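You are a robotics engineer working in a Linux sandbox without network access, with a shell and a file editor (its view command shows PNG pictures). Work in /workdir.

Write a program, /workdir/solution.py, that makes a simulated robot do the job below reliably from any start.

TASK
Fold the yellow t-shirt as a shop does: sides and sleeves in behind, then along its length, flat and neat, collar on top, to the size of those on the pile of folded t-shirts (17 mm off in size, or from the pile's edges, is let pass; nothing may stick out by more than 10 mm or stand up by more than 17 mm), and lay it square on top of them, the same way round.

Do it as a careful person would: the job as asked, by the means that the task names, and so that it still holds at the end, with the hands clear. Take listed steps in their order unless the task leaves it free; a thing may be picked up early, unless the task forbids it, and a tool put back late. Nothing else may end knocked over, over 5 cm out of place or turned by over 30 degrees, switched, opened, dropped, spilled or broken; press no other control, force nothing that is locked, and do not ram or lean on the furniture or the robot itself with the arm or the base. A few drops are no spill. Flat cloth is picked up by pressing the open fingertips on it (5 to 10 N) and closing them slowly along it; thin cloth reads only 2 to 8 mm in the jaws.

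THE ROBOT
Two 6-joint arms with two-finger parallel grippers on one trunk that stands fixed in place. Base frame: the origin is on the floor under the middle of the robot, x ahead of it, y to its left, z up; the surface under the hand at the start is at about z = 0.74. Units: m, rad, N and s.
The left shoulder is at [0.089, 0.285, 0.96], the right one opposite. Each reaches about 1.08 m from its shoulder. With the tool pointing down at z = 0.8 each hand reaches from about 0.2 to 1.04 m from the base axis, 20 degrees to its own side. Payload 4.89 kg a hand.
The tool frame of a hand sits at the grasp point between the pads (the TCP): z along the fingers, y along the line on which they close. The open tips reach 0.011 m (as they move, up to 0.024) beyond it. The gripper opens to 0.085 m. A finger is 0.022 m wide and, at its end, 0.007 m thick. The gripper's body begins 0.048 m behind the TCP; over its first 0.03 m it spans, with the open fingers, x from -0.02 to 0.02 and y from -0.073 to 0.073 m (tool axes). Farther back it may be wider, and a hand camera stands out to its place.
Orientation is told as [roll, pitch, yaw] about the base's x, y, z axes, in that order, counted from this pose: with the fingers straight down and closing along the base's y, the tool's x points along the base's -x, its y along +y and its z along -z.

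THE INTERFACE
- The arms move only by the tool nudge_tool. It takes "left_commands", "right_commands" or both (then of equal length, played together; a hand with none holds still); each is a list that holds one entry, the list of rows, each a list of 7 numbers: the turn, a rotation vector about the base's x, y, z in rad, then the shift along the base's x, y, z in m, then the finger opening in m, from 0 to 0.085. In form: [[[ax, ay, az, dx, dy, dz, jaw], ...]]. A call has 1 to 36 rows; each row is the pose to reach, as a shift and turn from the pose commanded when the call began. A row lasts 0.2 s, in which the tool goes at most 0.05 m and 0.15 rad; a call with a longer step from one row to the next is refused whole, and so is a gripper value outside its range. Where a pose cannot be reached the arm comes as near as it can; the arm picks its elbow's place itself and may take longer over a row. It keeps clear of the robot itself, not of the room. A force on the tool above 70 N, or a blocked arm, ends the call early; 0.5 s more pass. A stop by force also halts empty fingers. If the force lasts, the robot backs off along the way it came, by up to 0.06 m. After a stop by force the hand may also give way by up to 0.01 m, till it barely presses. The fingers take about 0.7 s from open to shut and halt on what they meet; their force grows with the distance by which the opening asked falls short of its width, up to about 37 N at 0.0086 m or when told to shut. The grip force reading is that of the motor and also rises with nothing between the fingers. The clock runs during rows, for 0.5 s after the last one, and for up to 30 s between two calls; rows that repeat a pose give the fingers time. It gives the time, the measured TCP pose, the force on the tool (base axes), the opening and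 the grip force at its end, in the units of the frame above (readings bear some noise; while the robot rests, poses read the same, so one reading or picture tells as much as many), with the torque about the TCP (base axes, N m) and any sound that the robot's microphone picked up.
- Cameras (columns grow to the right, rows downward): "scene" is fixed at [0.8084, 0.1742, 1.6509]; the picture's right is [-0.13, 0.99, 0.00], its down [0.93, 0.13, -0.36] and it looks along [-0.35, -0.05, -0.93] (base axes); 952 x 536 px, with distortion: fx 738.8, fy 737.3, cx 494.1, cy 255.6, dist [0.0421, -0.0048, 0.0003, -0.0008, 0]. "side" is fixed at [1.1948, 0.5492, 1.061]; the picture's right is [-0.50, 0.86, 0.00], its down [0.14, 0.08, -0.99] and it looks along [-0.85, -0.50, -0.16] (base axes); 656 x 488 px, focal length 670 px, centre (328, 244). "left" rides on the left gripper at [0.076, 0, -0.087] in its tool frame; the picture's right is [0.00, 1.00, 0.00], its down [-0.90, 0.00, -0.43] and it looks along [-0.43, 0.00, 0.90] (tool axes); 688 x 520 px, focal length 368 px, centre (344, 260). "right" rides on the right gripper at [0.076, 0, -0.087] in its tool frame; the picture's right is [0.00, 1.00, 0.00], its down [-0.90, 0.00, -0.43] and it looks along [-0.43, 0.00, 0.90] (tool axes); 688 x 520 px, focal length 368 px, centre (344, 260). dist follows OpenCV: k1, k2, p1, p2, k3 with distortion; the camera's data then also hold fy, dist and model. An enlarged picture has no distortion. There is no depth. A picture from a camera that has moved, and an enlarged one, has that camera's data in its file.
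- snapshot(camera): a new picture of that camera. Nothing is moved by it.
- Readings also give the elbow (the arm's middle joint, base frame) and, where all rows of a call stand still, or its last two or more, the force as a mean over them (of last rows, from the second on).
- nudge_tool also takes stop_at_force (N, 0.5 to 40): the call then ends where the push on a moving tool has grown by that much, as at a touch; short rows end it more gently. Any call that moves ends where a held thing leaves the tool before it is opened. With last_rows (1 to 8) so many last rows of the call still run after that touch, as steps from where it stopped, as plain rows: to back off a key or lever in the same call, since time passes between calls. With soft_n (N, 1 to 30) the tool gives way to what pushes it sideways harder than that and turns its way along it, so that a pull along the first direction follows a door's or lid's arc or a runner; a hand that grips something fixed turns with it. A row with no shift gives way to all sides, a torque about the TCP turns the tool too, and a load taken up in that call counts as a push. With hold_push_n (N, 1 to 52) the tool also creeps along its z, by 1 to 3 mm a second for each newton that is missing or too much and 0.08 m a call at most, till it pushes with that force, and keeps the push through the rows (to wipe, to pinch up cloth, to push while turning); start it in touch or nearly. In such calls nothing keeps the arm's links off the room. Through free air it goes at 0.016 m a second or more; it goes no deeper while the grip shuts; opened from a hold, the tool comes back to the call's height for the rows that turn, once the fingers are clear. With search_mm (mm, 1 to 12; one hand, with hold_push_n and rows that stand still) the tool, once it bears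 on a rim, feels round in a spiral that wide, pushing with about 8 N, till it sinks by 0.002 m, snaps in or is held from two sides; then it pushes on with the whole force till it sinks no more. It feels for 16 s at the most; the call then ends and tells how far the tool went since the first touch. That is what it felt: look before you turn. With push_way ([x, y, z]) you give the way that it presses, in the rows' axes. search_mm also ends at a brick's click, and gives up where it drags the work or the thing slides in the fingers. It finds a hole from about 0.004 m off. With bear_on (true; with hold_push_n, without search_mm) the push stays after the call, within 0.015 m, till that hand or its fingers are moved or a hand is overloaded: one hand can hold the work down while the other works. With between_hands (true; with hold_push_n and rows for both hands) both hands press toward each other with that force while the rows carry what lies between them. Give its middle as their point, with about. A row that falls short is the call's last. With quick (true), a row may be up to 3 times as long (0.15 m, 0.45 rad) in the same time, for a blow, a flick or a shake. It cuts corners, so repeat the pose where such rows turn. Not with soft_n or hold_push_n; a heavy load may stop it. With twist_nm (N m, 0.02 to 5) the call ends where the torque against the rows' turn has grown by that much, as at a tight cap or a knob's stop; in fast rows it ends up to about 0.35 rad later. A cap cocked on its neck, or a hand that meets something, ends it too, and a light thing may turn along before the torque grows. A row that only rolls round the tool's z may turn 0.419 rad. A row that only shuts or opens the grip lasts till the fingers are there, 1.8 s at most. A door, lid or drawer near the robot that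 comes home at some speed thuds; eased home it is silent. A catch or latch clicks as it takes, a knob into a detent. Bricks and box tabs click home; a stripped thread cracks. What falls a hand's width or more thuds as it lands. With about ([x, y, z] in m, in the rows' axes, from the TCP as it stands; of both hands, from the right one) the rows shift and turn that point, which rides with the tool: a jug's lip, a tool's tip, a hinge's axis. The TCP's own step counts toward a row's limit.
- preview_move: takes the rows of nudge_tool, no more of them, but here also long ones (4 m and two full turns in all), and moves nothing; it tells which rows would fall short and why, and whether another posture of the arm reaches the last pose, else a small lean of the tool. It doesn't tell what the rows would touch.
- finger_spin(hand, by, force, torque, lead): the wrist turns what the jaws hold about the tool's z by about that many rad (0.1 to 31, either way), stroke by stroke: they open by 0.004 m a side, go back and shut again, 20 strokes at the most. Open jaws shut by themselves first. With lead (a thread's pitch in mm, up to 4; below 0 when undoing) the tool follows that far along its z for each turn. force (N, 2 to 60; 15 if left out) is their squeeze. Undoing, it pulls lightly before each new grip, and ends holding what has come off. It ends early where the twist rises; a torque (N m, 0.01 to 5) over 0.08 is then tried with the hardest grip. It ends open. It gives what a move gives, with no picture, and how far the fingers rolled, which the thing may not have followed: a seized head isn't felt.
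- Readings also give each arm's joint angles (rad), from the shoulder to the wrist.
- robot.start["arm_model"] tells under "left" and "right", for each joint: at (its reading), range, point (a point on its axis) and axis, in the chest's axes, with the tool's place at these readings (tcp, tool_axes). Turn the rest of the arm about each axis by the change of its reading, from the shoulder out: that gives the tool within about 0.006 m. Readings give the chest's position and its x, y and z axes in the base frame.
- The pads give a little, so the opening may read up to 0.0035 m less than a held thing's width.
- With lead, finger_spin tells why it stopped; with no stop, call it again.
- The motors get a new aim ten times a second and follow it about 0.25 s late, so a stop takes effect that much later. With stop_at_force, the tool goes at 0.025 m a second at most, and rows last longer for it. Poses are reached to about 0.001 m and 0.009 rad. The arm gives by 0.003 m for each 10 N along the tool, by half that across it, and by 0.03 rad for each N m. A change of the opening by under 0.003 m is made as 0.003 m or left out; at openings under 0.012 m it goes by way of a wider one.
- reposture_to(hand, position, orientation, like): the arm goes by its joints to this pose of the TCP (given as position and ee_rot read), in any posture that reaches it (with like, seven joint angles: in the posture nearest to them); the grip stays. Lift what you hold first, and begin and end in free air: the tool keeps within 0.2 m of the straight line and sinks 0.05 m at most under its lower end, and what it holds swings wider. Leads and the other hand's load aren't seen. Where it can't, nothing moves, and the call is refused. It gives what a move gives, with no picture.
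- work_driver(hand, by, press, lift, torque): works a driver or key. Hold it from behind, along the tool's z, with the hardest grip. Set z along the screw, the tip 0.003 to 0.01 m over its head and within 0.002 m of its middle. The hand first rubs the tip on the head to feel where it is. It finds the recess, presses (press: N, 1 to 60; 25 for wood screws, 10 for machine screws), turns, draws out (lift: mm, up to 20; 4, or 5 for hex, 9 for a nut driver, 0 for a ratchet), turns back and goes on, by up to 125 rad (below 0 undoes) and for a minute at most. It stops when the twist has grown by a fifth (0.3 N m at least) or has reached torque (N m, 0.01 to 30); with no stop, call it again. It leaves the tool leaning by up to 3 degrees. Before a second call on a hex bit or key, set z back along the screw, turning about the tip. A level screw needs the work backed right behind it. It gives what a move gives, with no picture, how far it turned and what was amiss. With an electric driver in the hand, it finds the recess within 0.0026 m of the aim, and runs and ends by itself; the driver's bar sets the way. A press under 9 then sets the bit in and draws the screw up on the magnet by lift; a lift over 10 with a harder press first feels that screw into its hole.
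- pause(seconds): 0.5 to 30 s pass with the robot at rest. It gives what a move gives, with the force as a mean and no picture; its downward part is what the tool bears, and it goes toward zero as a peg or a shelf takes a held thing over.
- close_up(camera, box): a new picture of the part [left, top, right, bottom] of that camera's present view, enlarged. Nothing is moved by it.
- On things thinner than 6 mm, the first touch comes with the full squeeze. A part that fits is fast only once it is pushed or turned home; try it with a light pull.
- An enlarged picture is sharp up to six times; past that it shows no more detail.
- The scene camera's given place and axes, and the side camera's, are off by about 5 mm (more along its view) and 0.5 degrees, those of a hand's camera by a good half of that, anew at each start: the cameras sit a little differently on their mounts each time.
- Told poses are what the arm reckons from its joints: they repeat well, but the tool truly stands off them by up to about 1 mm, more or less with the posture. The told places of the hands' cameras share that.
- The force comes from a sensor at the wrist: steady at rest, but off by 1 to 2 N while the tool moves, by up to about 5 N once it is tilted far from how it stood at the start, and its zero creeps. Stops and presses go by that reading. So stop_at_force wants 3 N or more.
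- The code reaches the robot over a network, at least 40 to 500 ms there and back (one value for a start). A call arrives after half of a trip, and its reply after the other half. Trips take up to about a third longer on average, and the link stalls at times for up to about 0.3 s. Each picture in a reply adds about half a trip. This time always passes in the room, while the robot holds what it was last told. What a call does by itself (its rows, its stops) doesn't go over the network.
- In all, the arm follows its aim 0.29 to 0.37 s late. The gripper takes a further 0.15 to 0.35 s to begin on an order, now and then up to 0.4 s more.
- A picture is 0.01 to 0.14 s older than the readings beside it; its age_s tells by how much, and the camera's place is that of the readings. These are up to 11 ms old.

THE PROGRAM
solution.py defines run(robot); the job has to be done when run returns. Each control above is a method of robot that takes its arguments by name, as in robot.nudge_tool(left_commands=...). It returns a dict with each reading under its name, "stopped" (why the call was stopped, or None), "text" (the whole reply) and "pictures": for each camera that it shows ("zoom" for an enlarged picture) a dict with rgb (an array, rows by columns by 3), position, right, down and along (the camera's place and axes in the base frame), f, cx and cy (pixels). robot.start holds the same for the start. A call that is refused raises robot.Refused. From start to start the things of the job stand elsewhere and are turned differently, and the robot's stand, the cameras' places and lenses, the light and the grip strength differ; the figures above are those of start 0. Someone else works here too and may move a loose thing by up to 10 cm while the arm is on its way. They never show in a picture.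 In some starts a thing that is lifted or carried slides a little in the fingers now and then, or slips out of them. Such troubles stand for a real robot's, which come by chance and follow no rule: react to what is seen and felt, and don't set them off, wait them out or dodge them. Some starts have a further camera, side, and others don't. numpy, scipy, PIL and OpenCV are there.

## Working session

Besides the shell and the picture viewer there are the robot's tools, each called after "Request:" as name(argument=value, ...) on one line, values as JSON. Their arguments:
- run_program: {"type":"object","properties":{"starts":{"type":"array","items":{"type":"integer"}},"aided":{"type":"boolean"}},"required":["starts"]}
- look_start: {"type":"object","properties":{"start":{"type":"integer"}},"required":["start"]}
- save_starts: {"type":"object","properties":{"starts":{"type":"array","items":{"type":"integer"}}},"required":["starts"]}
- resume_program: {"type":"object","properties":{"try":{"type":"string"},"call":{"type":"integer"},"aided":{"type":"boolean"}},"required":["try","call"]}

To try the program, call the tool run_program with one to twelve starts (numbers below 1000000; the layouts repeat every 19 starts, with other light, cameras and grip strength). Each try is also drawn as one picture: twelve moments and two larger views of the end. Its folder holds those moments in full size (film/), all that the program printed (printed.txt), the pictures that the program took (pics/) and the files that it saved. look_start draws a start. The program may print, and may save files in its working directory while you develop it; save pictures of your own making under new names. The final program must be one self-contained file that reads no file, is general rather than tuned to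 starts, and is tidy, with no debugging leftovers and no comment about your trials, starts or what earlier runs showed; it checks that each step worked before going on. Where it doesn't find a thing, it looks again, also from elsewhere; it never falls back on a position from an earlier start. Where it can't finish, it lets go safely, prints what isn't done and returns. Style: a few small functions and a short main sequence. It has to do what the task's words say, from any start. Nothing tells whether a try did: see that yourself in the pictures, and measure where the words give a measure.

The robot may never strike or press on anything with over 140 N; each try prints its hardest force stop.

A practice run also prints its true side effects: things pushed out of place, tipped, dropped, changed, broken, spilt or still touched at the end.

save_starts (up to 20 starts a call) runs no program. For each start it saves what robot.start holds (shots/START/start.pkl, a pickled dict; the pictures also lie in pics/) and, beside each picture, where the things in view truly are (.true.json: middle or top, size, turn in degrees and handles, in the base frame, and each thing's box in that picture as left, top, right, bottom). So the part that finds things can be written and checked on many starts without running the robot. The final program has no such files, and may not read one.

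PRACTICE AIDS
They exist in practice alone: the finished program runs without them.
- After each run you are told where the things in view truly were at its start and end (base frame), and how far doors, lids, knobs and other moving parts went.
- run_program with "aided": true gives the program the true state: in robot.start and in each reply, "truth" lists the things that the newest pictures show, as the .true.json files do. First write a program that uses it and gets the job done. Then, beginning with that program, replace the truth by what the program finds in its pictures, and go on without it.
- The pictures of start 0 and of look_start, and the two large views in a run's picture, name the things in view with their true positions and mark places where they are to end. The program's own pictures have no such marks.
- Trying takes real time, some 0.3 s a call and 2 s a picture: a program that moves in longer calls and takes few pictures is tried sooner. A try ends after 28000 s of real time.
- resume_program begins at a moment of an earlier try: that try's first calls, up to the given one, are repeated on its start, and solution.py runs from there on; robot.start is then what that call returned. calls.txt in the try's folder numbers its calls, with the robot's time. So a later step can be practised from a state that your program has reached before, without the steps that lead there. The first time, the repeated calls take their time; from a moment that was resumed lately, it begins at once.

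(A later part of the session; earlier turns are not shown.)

View /workdir/viz/a.jpg

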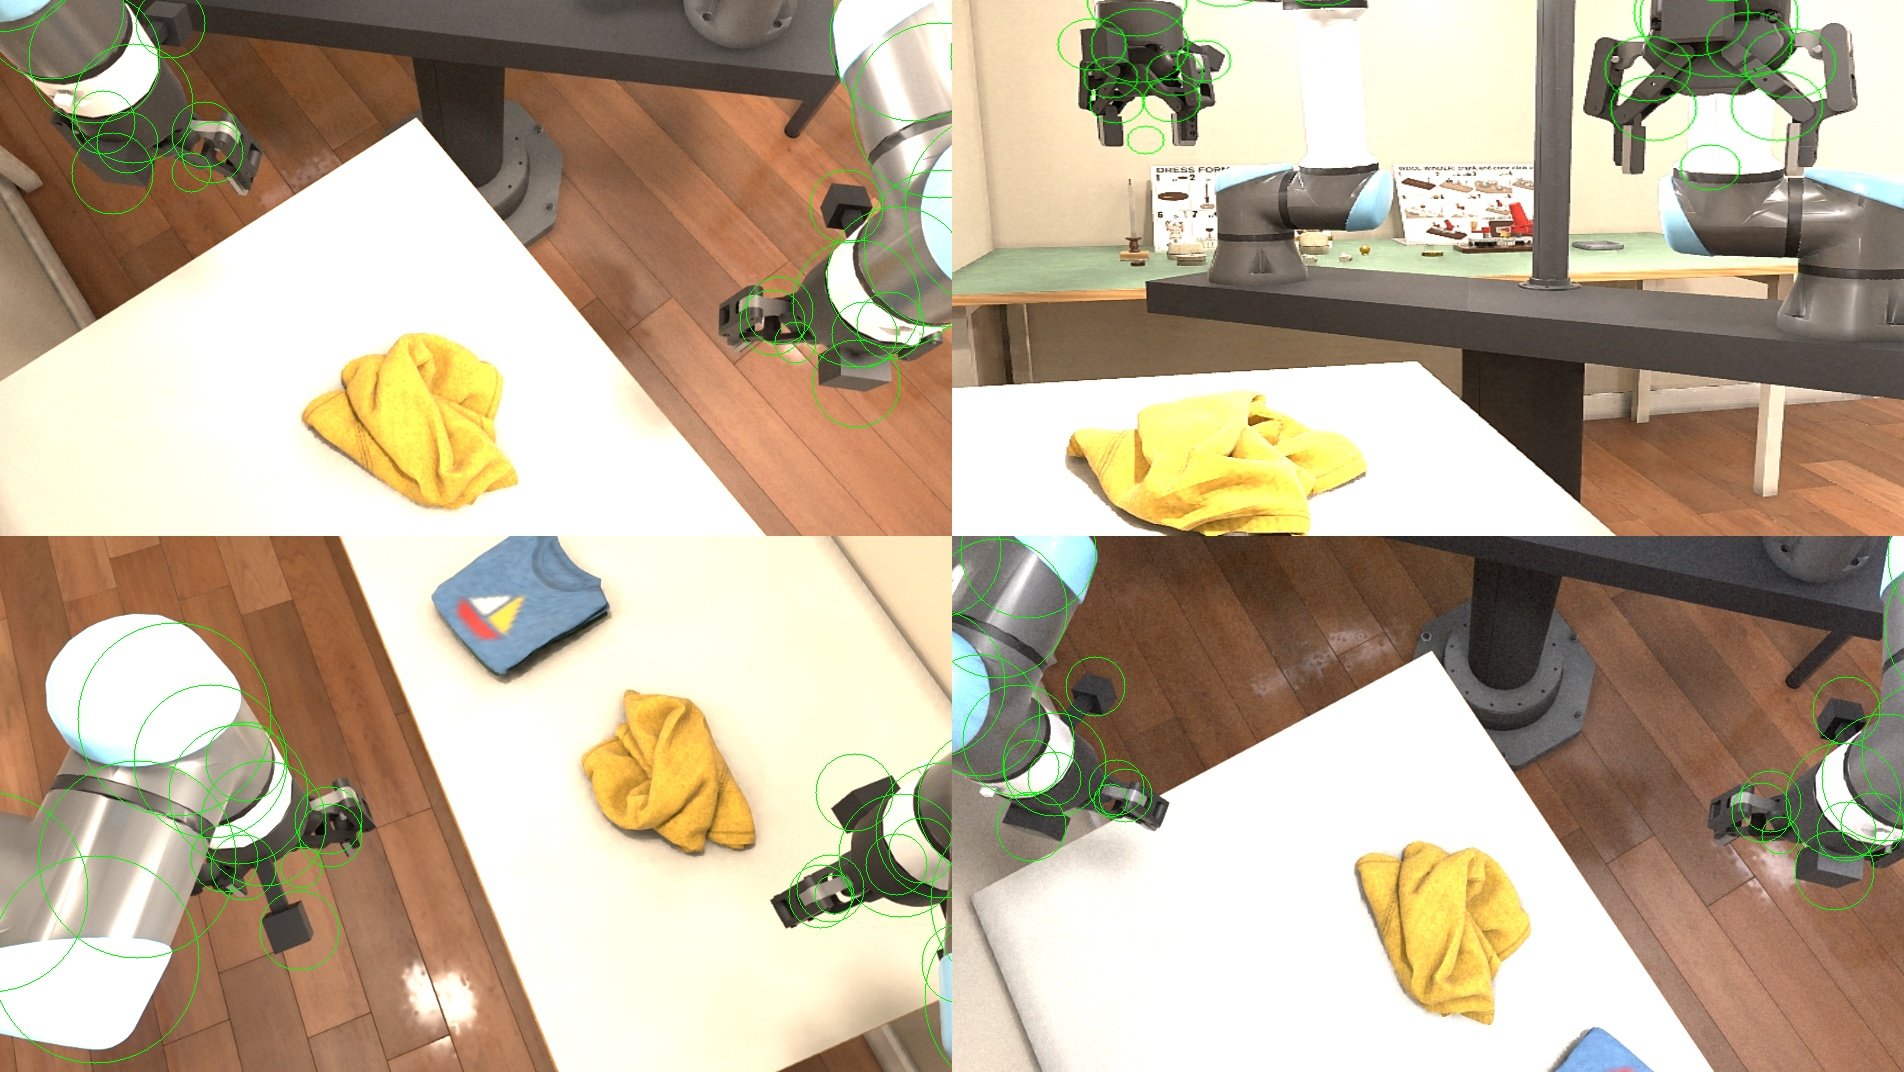

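```bash
cd /workdir; ls; ls runs; echo; cat tools/base.py
```

```text
pics
runs
shots
solution.py
start0
tools
viz
002_start0
003_start0
003_start1
003_start14
003_start18
003_start2
003_start3
003_start4
003_start5
003_start6
003_start7
003_start8
003_start9
004_start0
004_start1
004_start15
004_start2
004_start3
004_start4
005_start0
005_start1
005_start15
005_start2
005_start3
005_start4

import numpy as np, cv2, time
from scipy.spatial.transform import Rotation as Rot
HANDS=('left','right')
R0=np.diag([-1.,1.,-1.])
BASE={'left':np.array([0.06,0.42,0.96]),'right':np.array([0.06,-0.42,0.96])}
SIDE={'left':1,'right':-1}
OTHER={'left':'right','right':'left'}
Z=0.74; UP=np.array([0,0,1.])
def norm(v): return np.linalg.norm(v,axis=-1)
def unit(v):
    v=np.asarray(v,float); return v/(norm(v)[...,None]+1e-12)
def flat(v): return np.array([v[0],v[1],0.])
def at(p,z): return np.array([p[0],p[1],Z+z])
def leftof(v): return np.array([-v[1],v[0],0.])
def ang(v): return np.arctan2(v[1],v[0])
def wrap(a): return (a+np.pi)%(2*np.pi)-np.pi
def rot(yaw=0.,lean=(0,0)):
    return Rot.from_rotvec([lean[1],-lean[0],0]).as_matrix()@Rot.from_rotvec([0,0,yaw]).as_matrix()@R0
def tip(w): return np.interp(w,[0,.02,.04,.06,.085],[.0245,.0247,.023,.0193,.011])
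def ik(hand,p,R):
    s=SIDE[hand]; z=R[...,2]; W=np.asarray(p)-0.242*z-BASE[hand]
    r=np.hypot(W[...,0],W[...,1]); h=np.arctan2(W[...,1],W[...,0])+s*np.arcsin(np.minimum(1,0.134/r))
    e=np.stack([np.cos(h),np.sin(h),0*h],-1); n=np.stack([-np.sin(h),np.cos(h),0*h],-1)
    d5=unit(np.cross(z,n)); w1=W-0.1*d5
    a,b=(w1*e).sum(-1),w1[...,2]
    q6=np.arctan2((-R[...,0]*np.cross(d5,z)).sum(-1),(-R[...,0]*d5).sum(-1))
    return dict(D=np.hypot(a,b),h=h,q6=s*q6)
def reach(hand,P,R,lim=0.80):
    P=np.atleast_2d(P); R=R.reshape(-1,3,3)
    out=unit((P-BASE[hand])*[1,1,0]); ax=np.cross(out,UP)
    lo=np.zeros(len(P)); hi=np.full(len(P),1.0)
    f=lambda a:Rot.from_rotvec(ax*a[:,None]).as_matrix()@R
    for _ in range(8):
        m=(lo+hi)/2; ok=ik(hand,P,f(m))['D']<=lim
        hi=np.where(ok,m,hi); lo=np.where(ok,lo,m)
    hi[ik(hand,P,R)['D']<=lim]=0
    return f(hi)
def yaw_for(hand,p,close,near=None):
    """yaw whose closing line is along close, nearest to the arm's heading (or to near)"""
    h=ang(p-BASE[hand]) if near is None else near
    return h+(ang(close)-np.pi/2-h+np.pi/2)%np.pi-np.pi/2
def say(*a):
    with open('log.txt','a') as f: print(*a,file=f)
def start_no():
    import os,re
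    return int(re.findall(r'start(\d+)',os.getcwd())[-1])
class Bot:
    def thing(s,name):
        for t in (s.truth or []): s.seen[t['name']]=t
        for n,t in s.seen.items():
            if name in n: return t
    def shirt(s): return s.thing('yellow')
    def keys(s):
        t=s.shirt()
        return '' if t is None else f"\n      K {t['own_corners']} n{t['neck']} top{t['top_z']} open{t['lies_open']}"
    def __init__(s,robot):
        s.r=robot; s.last=robot.start; s.t0=time.time(); s.p={}; s.R={}; s.want={}; s.seen={}
        for h in HANDS: s.sync(h); s.want[h]=s.R[h]
        s.jaw={h:(0.0 if s.last[h+'_finger_force']>10 else min(0.085,s.last[h+'_gripper_width'])) for h in HANDS}
        s.n=0; s.truth=s.last.get('truth'); s.shirt()
    def log(s,tag):
        L=s.last; s.truth=L.get('truth',s.truth)
        say(f"[{s.n} t={L.get('clock')} w={time.time()-s.t0:.0f}] {tag}", *[f"| {h[0]} {L[h+'_position']} F{L[h+'_force']} j{L[h+'_gripper_width']}" for h in HANDS],(L.get('stopped') or '')[:90], s.keys())
    def sync(s,h):
        s.p[h]=np.array(s.last[h+'_position']); s.R[h]=Rot.from_euler('xyz',s.last[h+'_ee_rot']).as_matrix()@R0
    def play(s,rows,tag='',**kw):
        n=len(next(iter(rows.values())))
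        for k in range(0,n,36):
            cmd={}
            for h,rs in rows.items():
                cmd[h+'_commands']=[[[*map(float,Rot.from_matrix(R@s.R[h].T).as_rotvec()),*map(float,p-s.p[h]),float(j)] for p,R,j in rs[k:k+36]]]
            s.last=s.r.nudge_tool(**cmd,**kw); s.n+=1
            short=False
            for h,rs in rows.items():
                s.p[h],s.R[h],s.jaw[h]=rs[k:k+36][-1]
                short|=norm(s.p[h]-s.last[h+'_position'])>0.012
            s.log(tag)
            if s.last['stopped'] or short or 'hold_push_n' in kw or 'soft_n' in kw:
                for h in rows: s.sync(h)
                if short and not s.last['stopped']: say('   SHORT',[l for l in s.last['text'].split('\n') if not l.startswith(('left_','right_','chest','clock'))])
                break
        return s.last
    def rows(s,paths,step=0.045,turn=0.14):
        cur={h:(s.p[h],s.want[h],s.jaw[h]) for h in paths}; S={h:[[],[],[]] for h in paths}; seg=[]
        m=max(len(v) for v in paths.values()); steps=np.broadcast_to(step,m)
        for i in range(m):
            nxt={}
            for h,v in paths.items():
                w=v[min(i,len(v)-1)]; w=tuple(w)+(None,)*(3-len(w))
                nxt[h]=tuple(c if x is None else (np.array(x,float) if k<2 else x) for k,(c,x) in enumerate(zip(cur[h],w)))
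            rv={h:Rot.from_matrix(nxt[h][1]@cur[h][1].T).as_rotvec() for h in paths}
            n=max(1,*[int(np.ceil(max(norm(nxt[h][0]-cur[h][0])/0.003,norm(rv[h])/0.01))) for h in paths])
            t=np.arange(1,n+1)[:,None]/n
            for h in paths:
                S[h][0].append(cur[h][0]+t*(nxt[h][0]-cur[h][0])); S[h][1].append(Rot.from_rotvec(t*rv[h]).as_matrix()@cur[h][1]); S[h][2].append(np.full(n,nxt[h][2]))
            seg+=[steps[i]]*n; cur=nxt
        cost=np.zeros(len(seg))
        for h in paths:
            s.want[h]=cur[h][1]
            P,R,J=[np.concatenate(x) for x in S[h]]; R=reach(h,P,R); S[h]=(P,R,J)
            dp=norm(np.diff(np.vstack([s.p[h],P]),axis=0)); RR=np.concatenate([s.R[h][None],R])
            dr=Rot.from_matrix(RR[1:]@RR[:-1].transpose(0,2,1)).magnitude()
            cost=np.maximum(cost,np.maximum(dp/np.array(seg),dr/turn))
        out={h:[] for h in paths}; acc=0; idx=[]
        for i,c in enumerate(cost):
            if acc+c>1 and i>0 and (not idx or idx[-1]!=i-1): idx.append(i-1); acc=0
            acc+=c
        idx.append(len(cost)-1)
        for h in paths: out[h]=[(S[h][0][i],S[h][1][i],S[h][2][i]) for i in idx]
        k=int(np.ceil(max(Rot.from_matrix(out[h][0][1]@s.R[h].T).magnitude() for h in paths)/0.145))
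        for h in paths:
            rv=Rot.from_matrix(out[h][0][1]@s.R[h].T).as_rotvec()
            out[h]=[(s.p[h]+(out[h][0][0]-s.p[h])*j/k,Rot.from_rotvec(rv*j/k).as_matrix()@s.R[h],out[h][0][2]) for j in range(1,k)]+out[h]
        return out
    def move(s,paths,step=0.048,turn=0.145,tag='move',**kw):
        return s.play(s.rows(paths,step,turn),tag,**kw)
    def snap(s,cam):
        r=s.r.snapshot(camera=cam); s.n+=1; s.truth=r.get('truth'); say(f'[{s.n}] snap',cam,s.keys()); return r['pictures'][cam]
    def zoom(s,cam,box):
        r=s.r.close_up(camera=cam,box=[int(b) for b in box]); s.n+=1; s.truth=r.get('truth'); return r['pictures']['zoom']
    def pinch(s,G,w=0.04,dz=0.0,above=0.06):
        """G: hand -> (point, yaw[, w])"""
        G={h:(g[0],rot(g[1]),g[2] if len(g)>2 else w) for h,g in G.items()}
        s.move({h:[(at(p,max(above+0.06,min(0.2,s.p[h][2]-Z))),R,w),(at(p,above),R,w)] for h,(p,R,w) in G.items()},tag='over')
        rows=s.rows({h:[(at(p,tip(w)+dz+0.008),),(at(p,tip(w)+dz),)] for h,(p,R,w) in G.items()},step=[0.03,0.005])
        for h in G: rows[h].append((*rows[h][-1][:2],0.0))
        s.play(rows,'pinch')
    def release(s,away,w=0.03):
        rows={h:[(s.p[h],s.R[h],w)] for h in away}
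        for h in away: s.jaw[h]=w
        more=s.rows({h:[(s.p[h]+d,),(s.p[h]+d+0.07*UP,)] for h,d in away.items()},step=[0.02,0.045])
        s.play({h:rows[h]+more[h] for h in away},'release')
HAND_BALLS=np.array([(0,0,0.005,0.018),(0,0.035,-0.04,0.026),(0,-0.035,-0.04,0.026),(0,0.04,-0.07,0.026),(0,-0.04,-0.07,0.026),(0,0,-0.105,0.045),(0,0,-0.16,0.045),(0,0,-0.21,0.045),(0,0,-0.262,0.05),(0.08,0,-0.095,0.028),(-0.055,0,-0.10,0.03)])
def balls(hand,P,R):
    P=np.atleast_2d(P); R=R.reshape(-1,3,3)
    s=SIDE[hand]; z=R[...,2]; W=P-0.242*z-BASE[hand]
    r=np.hypot(W[:,0],W[:,1]); h=np.arctan2(W[:,1],W[:,0])+s*np.arcsin(np.minimum(1,0.134/r))
    e=np.stack([np.cos(h),np.sin(h),0*h],-1); n=np.stack([-np.sin(h),np.cos(h),0*h],-1)
    d5=unit(np.cross(z,n)); w2=W-0.1*d5; w1=w2+s*0.127*n
    a,b=(w1*e).sum(-1),w1[:,2]; D=np.minimum(np.hypot(a,b),0.816)
    up=np.arctan2(b,a)+np.arccos((D*D+0.425**2-0.392**2)/(2*0.425*D))
    el=0.425*(np.cos(up)[:,None]*e+np.sin(up)[:,None]*UP)
    arm=[w2+0.03*d5,w2-0.02*d5,(w1+w2)/2,w1+s*0.015*n]+[w1+t*(el-w1) for t in (0.18,0.36,0.54,0.72,0.88)]+[el,el-s*0.14*n]
    rad=np.r_[HAND_BALLS[:,3],[0.05]*4,[0.045]*5,0.07,0.075]
    return np.concatenate([P[:,None]+np.einsum('nij,kj->nki',R,HAND_BALLS[:,:3]),np.stack(arm,1)+BASE[hand]],1),rad
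def gap(PL,RL,PR,RR):
    a,r=balls('left',PL,RL); b,_=balls('right',PR,RR)
    return (norm(a[:,:,None]-b[:,None])-r[:,None]-r[None]).min((1,2))
```

```bash
cd /workdir; cat solution.py; cat tools/geo.py; cat tools/table.py; cat tools/mock.py; cat tools/sheet.py tools/osheet.py
```

```text
import sys; sys.path.insert(0,'/workdir/tools')
from base import *
from table import *
def run(robot):
    b=Bot(robot); k={0:0,1:1,2:2,3:3,4:4,15:5}[start_no()]
    C,U,V,_=find_table([robot.start['pictures'][c] for c in ('scene','left','right')])
    T=lambda u,v,z:C+u*U+v*V+(Z+z)*UP
    yu=ang(U)
    K=lambda:(np.array(b.shirt()['own_corners']),np.array(b.shirt()['neck']))
    oc,nk=K()
    a=ang(oc[2]-oc[3])-np.arctan2(0.190,0.021)
    H=lambda x,y:flat(oc[3]+Rot.from_rotvec([0,0,a]).apply([x-0.691,y+0.036,0]))
    def look(side=False):
        b.move({'left':[(b.p['left']+0.05*UP,),(T(0.12,-0.3,0.3),rot(0),0.085)],'right':[(b.p['right']+0.05*UP,),(T(0.21,0.27,0.40),rot(yu,-0.25*U),0.085)]},tag='look')
        b.snap('right'); b.snap('scene')
        if side: b.snap('side')
    def lay(half,far,hang,vc=0.27,u0=0.04,u1=0.46,stretch=False):
        ys={h:yaw_for(h,b.p[h],U,near=ang(-b.want[h][:,0])) for h in HANDS}
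        mid=(b.p['left']+b.p['right'])/2; d0=(b.p['left']-b.p['right'])/2*[1,1,0]
        us,ue=(u0,u1) if far else (u1,u0); f=U*(1 if far else -1)
        top=T(us,vc,hang+0.06)
        m1=at(0.6*mid+0.4*top,0.25)
        b.move({h:[(at(b.p[h],0.08),),(m1+SIDE[h]*unit(unit(d0)-V)*min(half,norm(d0)+0.03),),(top-SIDE[h]*V*half,rot(ys[h]))] for h in HANDS},tag='lift')
        if stretch:
            b.move({h:[(top-SIDE[h]*V*(half+0.08),)] for h in HANDS},tag='spread',stop_at_force=3)
            half=norm(b.p['left']-b.p['right'])/2-0.008
        b.snap('side')
        P=[(T(us,vc,hang+0.02)+0.02*f,0),(T(ue,vc,0.10)-0.07*f,0.3),(T(ue,vc,0.035),0.5)]
        b.move({h:[(p-SIDE[h]*V*half,rot(ys[h],-l*f)) for p,l in P] for h in HANDS},tag='lay')
        b.release({h:0.03*f+0.015*UP for h in HANDS})
    A=H(0.692,-0.055); B=H(0.636,0.148) if k!=5 else H(0.742,0.172)
    b.pinch({'left':(B,a),'right':(A,a-0.3)},above=0.07)
    lay(0.18,k in(0,1,2,5),0.34,stretch=True)
    look()
    oc,nk=K()
    if k in (0,1,5):
        e=unit(flat(oc[1]-oc[0])); n=leftof(e); n*=np.sign(n@(flat(b.shirt()['centre'])-oc[0]))
        pa,pb=oc[1]-0.015*e+0.008*n,oc[0]+0.015*e+0.008*n; ca=cb=n; half=0.12; hem=True
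    else:
        ea,eb=unit(flat(oc[2]-nk)),unit(flat(oc[3]-nk))
        s_={2:0.11,3:0.14,4:0.17}[k]
        pa,pb=nk+s_*ea,nk+s_*eb; ca,cb=leftof(ea),leftof(eb); half=s_*0.93; hem=False
    aleft=(pa-pb)@np.array([0.3,1,0])>0
    G={'left':(pa,ca),'right':(pb,cb)} if aleft else {'left':(pb,cb),'right':(pa,ca)}
    b.pinch({h:(p,yaw_for(h,p,c)) for h,(p,c) in G.items()},w=0.035)
    collar_far=aleft
    lay(half,collar_far!=hem,0.38,stretch=True)
    look(True)
    b.zoom('right',[0,0,344,260]);b.zoom('right',[344,0,688,260])
    oc,nk=K()
    hm=(oc[0]+oc[1])/2; up=unit(flat(nk-hm))
    if b.shirt()['lies_open']<0.8: return
    def arc(p,line,out,y,hgt=0.6,lean=0.6):
        r=(p-line)@out; q=p-r*out; ym=y
        return [(at(q+out*r*np.cos(t)*(1 if t<np.pi/2 else (r-0.012)/r),0.03+0.01*t/np.pi+hgt*r*np.sin(t)),rot(y,out*lean*t/np.pi)) for t in np.linspace(0,np.pi,9)[1:]]
    for j,(ih,ic) in enumerate(((1,2),(0,3))):
        out=leftof(up)*np.sign(leftof(up)@(oc[ih]-hm)); line=hm+0.0945*out
        sl=unit(0.8*out-0.6*up); cd=unit(-0.6*out-0.8*up)
        cuff=oc[ic]+(0.045 if k%2 else 0.015)*cd-0.004*sl; hemp=oc[ih]+0.02*up-0.002*out
        items=[(cuff,sl if k<4 else cd),(hemp,out if k not in(1,4) else up)]
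        if k in (1,4): items[1]=(hemp+0.005*up-0.006*out,up)
        if j==0:
            if (cuff-hemp)@U<0: items=items[::-1]
            G={h:(p,yaw_for(h,p,c)) for h,(p,c) in zip(HANDS,items)}
            b.pinch(G,w=0.035)
            b.move({h:arc(p,line,out,y) for h,(p,y) in G.items()},step=0.035,tag='fold')
            b.release({h:-0.02*out+0.015*UP for h in G})
            look(True)
        else:
            for p,c in items:
                y=yaw_for('right',p,c)
                b.pinch({'right':(p,y)},w=0.035)
                b.move({'right':arc(p,line,out,y)},step=0.035,tag='fold')
                b.release({'right':-0.02*out+0.015*UP})
                look(True)
import numpy as np, cv2, pickle, json
def project(p, P):
    d=np.asarray(P,float)-np.asarray(p['position'])
    z=d@np.asarray(p['along']); x=d@np.asarray(p['right'])/z; y=d@np.asarray(p['down'])/z
    if p.get('dist') is not None:
        k1,k2,p1,p2,k3=p['dist']; r2=np.minimum(x*x+y*y,1.5); g=1+k1*r2+k2*r2*r2+k3*r2**3
        x,y=x*g+2*p1*x*y+p2*(r2+2*x*x), y*g+p1*(r2+2*y*y)+2*p2*x*y
    u=p['f']*x+p['cx']; v=p.get('fy',p['f'])*y+p['cy']
    return np.stack([np.where(z>0.02,u,-1e4),np.where(z>0.02,v,-1e4)],-1)
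def ortho(p,x0,x1,y0,y1,res,z=0.74):
    # image: up=+x, left=+y
    xs=np.arange(x1,x0,-res); ys=np.arange(y1,y0,-res)
    X,Y=np.meshgrid(xs,ys,indexing='ij')
    uv=project(p,np.stack([X,Y,np.full_like(X,z)],-1)).astype(np.float32)
    im=cv2.remap(p['rgb'],uv[...,0],uv[...,1],cv2.INTER_LINEAR)
    h,w=p['rgb'].shape[:2]
    ok=(uv[...,0]>=0)&(uv[...,0]<w-1)&(uv[...,1]>=0)&(uv[...,1]<h-1)
    return im,ok
def loadpic(path):
    p=json.load(open(path[:-4]+'.json')); p['rgb']=cv2.imread(path)[:,:,::-1].copy()
    for k in ('position','right','down','along'): p[k]=np.array(p[k])
    return p
def rays(p,uv):
    uv=np.asarray(uv,float); x=(uv[...,0]-p['cx'])/p['f']; y=(uv[...,1]-p['cy'])/p.get('fy',p['f'])
    if p.get('dist') is not None:
        q=cv2.undistortPoints(np.stack([x,y],-1).reshape(-1,1,2),np.eye(3),np.array(p['dist'],float)).reshape(uv.shape); x,y=q[...,0],q[...,1]
    return x[...,None]*p['right']+y[...,None]*p['down']+p['along']
def hit(p,uv,z=0.74):
    d=rays(p,uv); return p['position']+d*((z-p['position'][2])/d[...,2])[...,None]
import numpy as np, cv2
from geo import *
def classes(rgb):
    hsv=cv2.cvtColor(cv2.GaussianBlur(rgb,(0,0),1.0),cv2.COLOR_RGB2HSV).astype(int)
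    h,s,v=hsv[...,0],hsv[...,1],hsv[...,2]
    floor=((h<16)|(h>170))&(s>75)&(v>25)&(v<175)
    top=(s<85)&(v>95)&~floor
    return floor,top
def find_table(pics):
    res=0.005; x0,x1,y0,y1=-0.3,1.3,-1.1,1.1
    F=T=0
    for p in pics:
        f,t=classes(p['rgb'])
        im,ok=ortho(dict(p,rgb=np.dstack([f,t,t]).astype(np.float32)),x0,x1,y0,y1,res)
        F=F+im[...,0]*ok; T=T+im[...,1]*ok
    F=np.minimum(F,1); T=np.minimum(T,1)*(1-F)
    edge=(cv2.dilate(F,np.ones((3,3)))>0.5)&(T>0.5)
    r,c=np.nonzero(edge); P=np.stack([x1-r*res,y1-c*res],1)
    gs=cv2.GaussianBlur(T-F,(0,0),2); gr,gc=np.gradient(gs)
    N=-np.stack([gr[r,c],gc[r,c]],1); N/=np.linalg.norm(N,axis=1,keepdims=True)+1e-9
    best=None
    for a in np.radians(np.arange(-90,180,0.5)):
        sc=[];off=[]
        for d in (np.array([np.cos(a),np.sin(a)]),np.array([np.sin(a),-np.cos(a)])):
            q=P[N@d>0.9]@d
            hst=np.convolve(np.histogram(q,np.arange(-1.5,1.5,0.004))[0],[1,2,1],'same')
            sc.append(hst.max()); off.append(-1.5+0.004*(hst.argmax()+0.5))
        s=np.sqrt(sc[0])+np.sqrt(sc[1])
        if best is None or s>best[0]: best=(s,a,off,sc)
    s,a,off,sc=best
    U=np.array([np.cos(a),np.sin(a),0]);V=np.array([np.sin(a),-np.cos(a),0])
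    return off[0]*U+off[1]*V,U,V,sc
import sys,pickle,os,json,glob,numpy as np
sys.path.insert(0,'/workdir/tools'); sys.path.insert(0,'/workdir')
from base import *
class Mock:
    class Refused(Exception): pass
    def __init__(s,i):
        s.start=pickle.load(open(f'/workdir/shots/{i}/start.pkl','rb'))
        s.truth=[t for f in glob.glob(f'/workdir/shots/{i}/pics/*.true.json') for t in json.load(open(f))['things']]
        s.start['truth']=s.truth; s.st=dict(s.start)
        s.p={h:np.array(s.start[h+'_position']) for h in HANDS}; s.R={h:R0 for h in HANDS}
    def nudge_tool(s,**kw):
        n=0
        for h in HANDS:
            if h+'_commands' not in kw: continue
            rows=np.array(kw[h+'_commands'][0]); n=len(rows); assert n<=36
            P=s.p[h]+rows[:,3:6]; R=Rot.from_rotvec(rows[:,:3]).as_matrix()@s.R[h]
            dp=norm(np.diff(np.vstack([s.p[h],P]),axis=0)); RR=np.concatenate([s.R[h][None],R])
            dr=Rot.from_matrix(RR[1:]@RR[:-1].transpose(0,2,1)).magnitude(); q=3 if kw.get('quick') else 1
            assert dp.max()<=0.05*q and dr.max()<=0.15*q,(dp.max(),dr.max())
            k=ik(h,P,R)
            if k['D'].max()>0.812 or abs(k['q6']).max()>3.0: print('   REACH',h,k['D'].max(),abs(k['q6']).max())
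            s.p[h],s.R[h]=P[-1],R[-1]
            s.st[h+'_position']=P[-1].round(4).tolist(); s.st[h+'_ee_rot']=Rot.from_matrix(R[-1]@R0.T).as_euler('xyz').tolist(); s.st[h+'_gripper_width']=max(rows[-1,6],0.004)
        s.st['clock']=round(s.st['clock']+0.2*n+0.7,1)
        return dict(s.st)
    def snapshot(s,camera): return dict(s.st,pictures={camera:s.start['pictures'][camera]})
    def close_up(s,camera,box): return dict(s.st,pictures={'zoom':s.start['pictures'][camera]})
    def pause(s,seconds): return dict(s.st)
if __name__=='__main__':
    import solution
    for i in sys.argv[1:]:
        d=f'/tmp/mock_start{i}'; os.makedirs(d,exist_ok=True); os.chdir(d); open('log.txt','w')
        m=Mock(int(i))
        for t in m.truth:
            if 'lies_open' in t: t['lies_open']=0.9
        solution.run(m); print(i,'clock',m.st['clock'])
import sys,glob,cv2,numpy as np,os
def sheet(rows,out,H=260,W=None):
    R=[]
    for r in rows:
        ims=[]
        for f in r:
            im=cv2.imread(f) if isinstance(f,str) else f
            im=cv2.resize(im,(int(im.shape[1]*H/im.shape[0]),H),interpolation=cv2.INTER_AREA)
            if isinstance(f,str):
                t=f.split('/'); cv2.putText(im,t[1].replace('_start','s')+' '+os.path.basename(f)[:-4],(4,14),0,0.45,(0,0,255),1)
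            ims.append(im)
        if ims: R.append(np.hstack(ims))
    W=max(r.shape[1] for r in R)
    cv2.imwrite(out,np.vstack([np.pad(r,((0,0),(0,W-r.shape[1]),(0,0))) for r in R]),[1,88])
if __name__=='__main__':
    H=int(sys.argv[1]); pats=sys.argv[3].split(',')
    rows=[]
    for d in sorted(glob.glob('runs/'+sys.argv[2])):
        fs=sorted(set(f for p in pats for f in glob.glob(f'{d}/pics/{p}.png') if not os.path.basename(f).startswith('000')))
        rows.append(fs)
    sheet(rows,'viz/a.jpg',H)
import sys,glob,os; sys.path.insert(0,'/workdir/tools')
from geo import *
from sheet import sheet
def yellow(rgb):
    hsv=cv2.cvtColor(rgb,cv2.COLOR_RGB2HSV)
    return (hsv[...,0]>14)&(hsv[...,0]<34)&(hsv[...,1]>135)&(hsv[...,2]>50)
def top(f,size=0.6,px=400,z=0.745):
    p=loadpic(f); m=yellow(p['rgb']).astype(np.uint8)
    n,l,st,c=cv2.connectedComponentsWithStats(m)
    if n<2: return np.zeros((px,px,3),np.uint8)
    r,cc=np.nonzero(l==1+st[1:,4].argmax()); P=hit(p,np.stack([cc,r],1)[::7].astype(float),z); c=(P.min(0)+P.max(0))/2
    im,ok=ortho(p,c[0]-size/2,c[0]+size/2,c[1]-size/2,c[1]+size/2,size/px,z); im=im[:px,:px,::-1].copy()
    t=f.split('/'); cv2.putText(im,t[-3].replace('_start','s')+' '+os.path.basename(f)[:-4],(4,14),0,0.45,(0,0,255),1)
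    return im
if __name__=='__main__':
    px=int(sys.argv[1]); size=float(sys.argv[4]) if len(sys.argv)>4 else 0.6
    rows=[[top(f,size,px) for f in sorted(set(f for p in sys.argv[3].split(',') for f in glob.glob(f'{d}/pics/{p}.png'))) if '/000_' not in f] for d in sorted(glob.glob('runs/'+sys.argv[2]))]
    if len(sys.argv)>5:
        a=sum(rows,[]); n=int(sys.argv[5]); rows=[a[i:i+n] for i in range(0,len(a),n)]
    sheet(rows,'viz/a.jpg',px)
```

```bash
cd /workdir; cat runs/005_start3/calls.txt; cat runs/005_start3/log.txt | cut -c1-220; ls runs/005_start3 runs/005_start3/pics | head -80
```

```text
1 2.7 s nudge_tool
2 6.4 s nudge_tool
3 9.6 s nudge_tool
4 11.2 s nudge_tool
5 11.3 s snapshot
6 14.9 s nudge_tool
7 17.3 s nudge_tool
8 21.1 s nudge_tool
9 21.2 s snapshot
10 21.4 s snapshot
11 25.5 s nudge_tool
12 29.3 s nudge_tool
13 33.4 s nudge_tool
14 34.8 s nudge_tool
15 34.9 s snapshot
16 38.7 s nudge_tool
17 41.0 s nudge_tool
18 45.0 s nudge_tool
19 45.1 s snapshot
20 45.3 s snapshot
21 45.5 s snapshot
22 45.7 s close_up
23 45.9 s close_up
[1 t=2.7 w=4] over | l [0.6835, 0.1965, 0.8102] F[-1.1, 0.0, 1.0] j0.04 | r [0.6906, -0.013, 0.8101] F[-0.1, -0.1, -0.2] j0.04  
      K [[0.718, 0.084, 0.741], [0.744, 0.146, 0.741], [0.759, 0.185, 0.745], [0.694, 0.005, 0.741]] n[0.804, 0.171, 0.741] top0.813 open0.24
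[2 t=6.4 w=87] pinch | l [0.6846, 0.1957, 0.7676] F[-0.6, -1.4, 9.6] j0.004 | r [0.6913, -0.0131, 0.7682] F[0.4, -0.6, 9.8] j0.004  
      K [[0.715, 0.09, 0.741], [0.742, 0.153, 0.741], [0.76, 0.192, 0.746], [0.682, -0.002, 0.74]] n[0.803, 0.164, 0.742] top0.807 open0.24
[3 t=9.6 w=156] lift | l [0.6986, 0.2199, 1.14] F[0.8, -1.1, -0.7] j0.004 | r [0.9541, -0.0326, 1.1407] F[-0.7, 0.4, -0.3] j0.0036  
      K [[0.77, 0.13, 0.986], [0.736, 0.24, 1.077], [0.799, 0.18, 0.782], [0.959, -0.013, 1.105]] n[0.953, 0.019, 0.904] top1.141 open0.16
[4 t=11.2 w=194] spread | l [0.6888, 0.2286, 1.1407] F[2.0, -2.2, -0.1] j0.004 | r [0.9637, -0.041, 1.1405] F[-1.7, 1.2, -0.3] j0.0036 stopped in row 1 (left hand): the force on the tool changed by as much as was asked; 
      K [[0.761, 0.122, 1.001], [0.716, 0.249, 1.08], [0.791, 0.174, 0.799], [0.969, -0.022, 1.105]] n[0.934, 0.012, 0.917] top1.141 open0.15
[5] snap side 
      K [[0.769, 0.129, 0.999], [0.716, 0.247, 1.079], [0.787, 0.172, 0.799], [0.969, -0.022, 1.105]] n[0.938, 0.013, 0.917] top1.141 open0.15
[6 t=14.9 w=263] lay | l [0.4002, -0.0764, 0.7745] F[0.7, -1.1, 1.3] j0.0036 | r [0.6637, -0.3357, 0.7755] F[-0.7, 0.1, 0.1] j0.0036  
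      K [[0.559, -0.084, 0.748], [0.439, -0.042, 0.757], [0.7, 0.104, 0.751], [0.661, -0.313, 0.741]] n[0.787, -0.137, 0.742] top0.786 open0.68
[7 t=17.3 w=298] release | l [0.3795, -0.0982, 0.8598] F[-0.8, -0.3, 0.3] j0.0296 | r [0.6429, -0.3573, 0.8591] F[1.0, -1.0, -0.1] j0.0304  
      K [[0.56, -0.084, 0.748], [0.411, -0.056, 0.743], [0.697, 0.103, 0.752], [0.647, -0.311, 0.741]] n[0.786, -0.137, 0.742] top0.788 open0.69
[8 t=21.1 w=306] look | l [0.1816, 0.2508, 1.0389] F[-0.4, -0.1, 0.0] j0.0853 | r [0.6519, -0.0854, 1.1394] F[0.2, 0.0, -0.4] j0.0853  
      K [[0.56, -0.084, 0.748], [0.411, -0.056, 0.743], [0.697, 0.103, 0.752], [0.647, -0.311, 0.741]] n[0.786, -0.137, 0.742] top0.788 open0.69
[9] snap right 
      K [[0.56, -0.084, 0.748], [0.411, -0.056, 0.743], [0.697, 0.103, 0.752], [0.647, -0.311, 0.741]] n[0.786, -0.137, 0.742] top0.788 open0.69
[10] snap scene 
      K [[0.56, -0.084, 0.748], [0.411, -0.056, 0.743], [0.697, 0.103, 0.752], [0.647, -0.311, 0.741]] n[0.786, -0.137, 0.742] top0.788 open0.69
[11 t=25.5 w=318] over | l [0.7368, -0.0063, 0.7999] F[-0.6, 0.0, 1.1] j0.0356 | r [0.6987, -0.247, 0.8] F[0.1, -0.3, 0.0] j0.0352  
      K [[0.56, -0.084, 0.748], [0.411, -0.056, 0.743], [0.697, 0.103, 0.752], [0.647, -0.311, 0.741]] n[0.786, -0.137, 0.742] top0.788 open0.69
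[12 t=29.3 w=379] pinch | l [0.737, -0.0058, 0.7666] F[-1.6, -0.2, 7.9] j0.004 | r [0.7, -0.2471, 0.7673] F[-0.2, 0.0, 9.5] j0.004  
      K [[0.571, -0.089, 0.744], [0.41, -0.045, 0.743], [0.709, 0.102, 0.75], [0.651, -0.314, 0.741]] n[0.789, -0.139, 0.745] top0.786 open0.68
[13 t=33.4 w=471] lift | l [0.4388, -0.115, 1.1787] F[1.3, -1.3, -0.2] j0.0036 | r [0.6248, -0.2974, 1.1792] F[-1.0, 1.3, -0.9] j0.0036  
      K [[0.658, -0.325, 0.857], [0.478, -0.18, 0.809], [0.416, -0.047, 1.09], [0.669, -0.275, 1.071]] n[0.553, -0.186, 1.117] top1.165 open0.16
[14 t=34.8 w=502] spread | l [0.435, -0.1108, 1.1806] F[0.6, -3.2, -0.1] j0.0036 | r [0.6295, -0.3017, 1.1786] F[-2.2, 2.4, 0.0] j0.0036 stopped in row 1 (right hand): the force on the tool changed by as much as was aske
      K [[0.654, -0.33, 0.857], [0.483, -0.166, 0.815], [0.404, -0.05, 1.085], [0.67, -0.282, 1.067]] n[0.557, -0.178, 1.135] top1.169 open0.16
[15] snap side 
      K [[0.653, -0.324, 0.857], [0.478, -0.171, 0.816], [0.404, -0.048, 1.085], [0.67, -0.289, 1.066]] n[0.557, -0.178, 1.136] top1.169 open0.16
[16 t=38.7 w=594] lay | l [0.7346, 0.184, 0.7739] F[1.0, -0.8, 0.0] j0.0036 | r [0.9184, 0.0034, 0.7765] F[-1.5, 1.3, 0.4] j0.0036  
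      K [[0.772, -0.243, 0.743], [0.54, -0.104, 0.752], [0.654, 0.195, 0.751], [0.888, -0.06, 0.741]] n[0.837, 0.111, 0.742] top0.77 open0.75
[17 t=41.0 w=633] release | l [0.7552, 0.2056, 0.8591] F[-0.6, 0.7, -0.9] j0.0304 | r [0.9396, 0.0244, 0.8613] F[0.5, -0.6, -0.3] j0.0296  
      K [[0.775, -0.25, 0.743], [0.543, -0.1, 0.752], [0.647, 0.189, 0.75], [0.889, -0.065, 0.741]] n[0.85, 0.116, 0.742] top0.77 open0.77
[18 t=45.0 w=642] look | l [0.1812, 0.2512, 1.0386] F[0.1, 0.1, 0.4] j0.0853 | r [0.652, -0.0854, 1.1408] F[-0.1, 0.3, 0.2] j0.0853  
      K [[0.775, -0.25, 0.743], [0.543, -0.1, 0.752], [0.647, 0.189, 0.75], [0.889, -0.065, 0.741]] n[0.85, 0.116, 0.742] top0.77 open0.77
[19] snap right 
      K [[0.775, -0.25, 0.743], [0.543, -0.1, 0.752], [0.647, 0.189, 0.75], [0.889, -0.065, 0.741]] n[0.85, 0.116, 0.742] top0.77 open0.77
[20] snap scene 
      K [[0.775, -0.25, 0.743], [0.543, -0.1, 0.752], [0.647, 0.189, 0.75], [0.889, -0.065, 0.741]] n[0.85, 0.116, 0.742] top0.77 open0.77
[21] snap side 
      K [[0.775, -0.25, 0.743], [0.543, -0.1, 0.752], [0.647, 0.189, 0.75], [0.889, -0.065, 0.741]] n[0.85, 0.116, 0.742] top0.77 open0.77
runs/005_start3:
calls.txt
film
film.png
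log.txt
pics
printed.txt
solution.py

runs/005_start3/pics:
000_left.json
000_left.png
000_right.json
000_right.png
000_scene.json
000_scene.png
000_side.json
000_side.png
006_side.json
006_side.png
012_right.json
012_right.png
013_scene.json
013_scene.png
020_side.json
020_side.png
025_right.json
025_right.png
026_scene.json
026_scene.png
027_side.json
027_side.png
028_zoom.json
028_zoom.png
029_zoom.json
029_zoom.png
```

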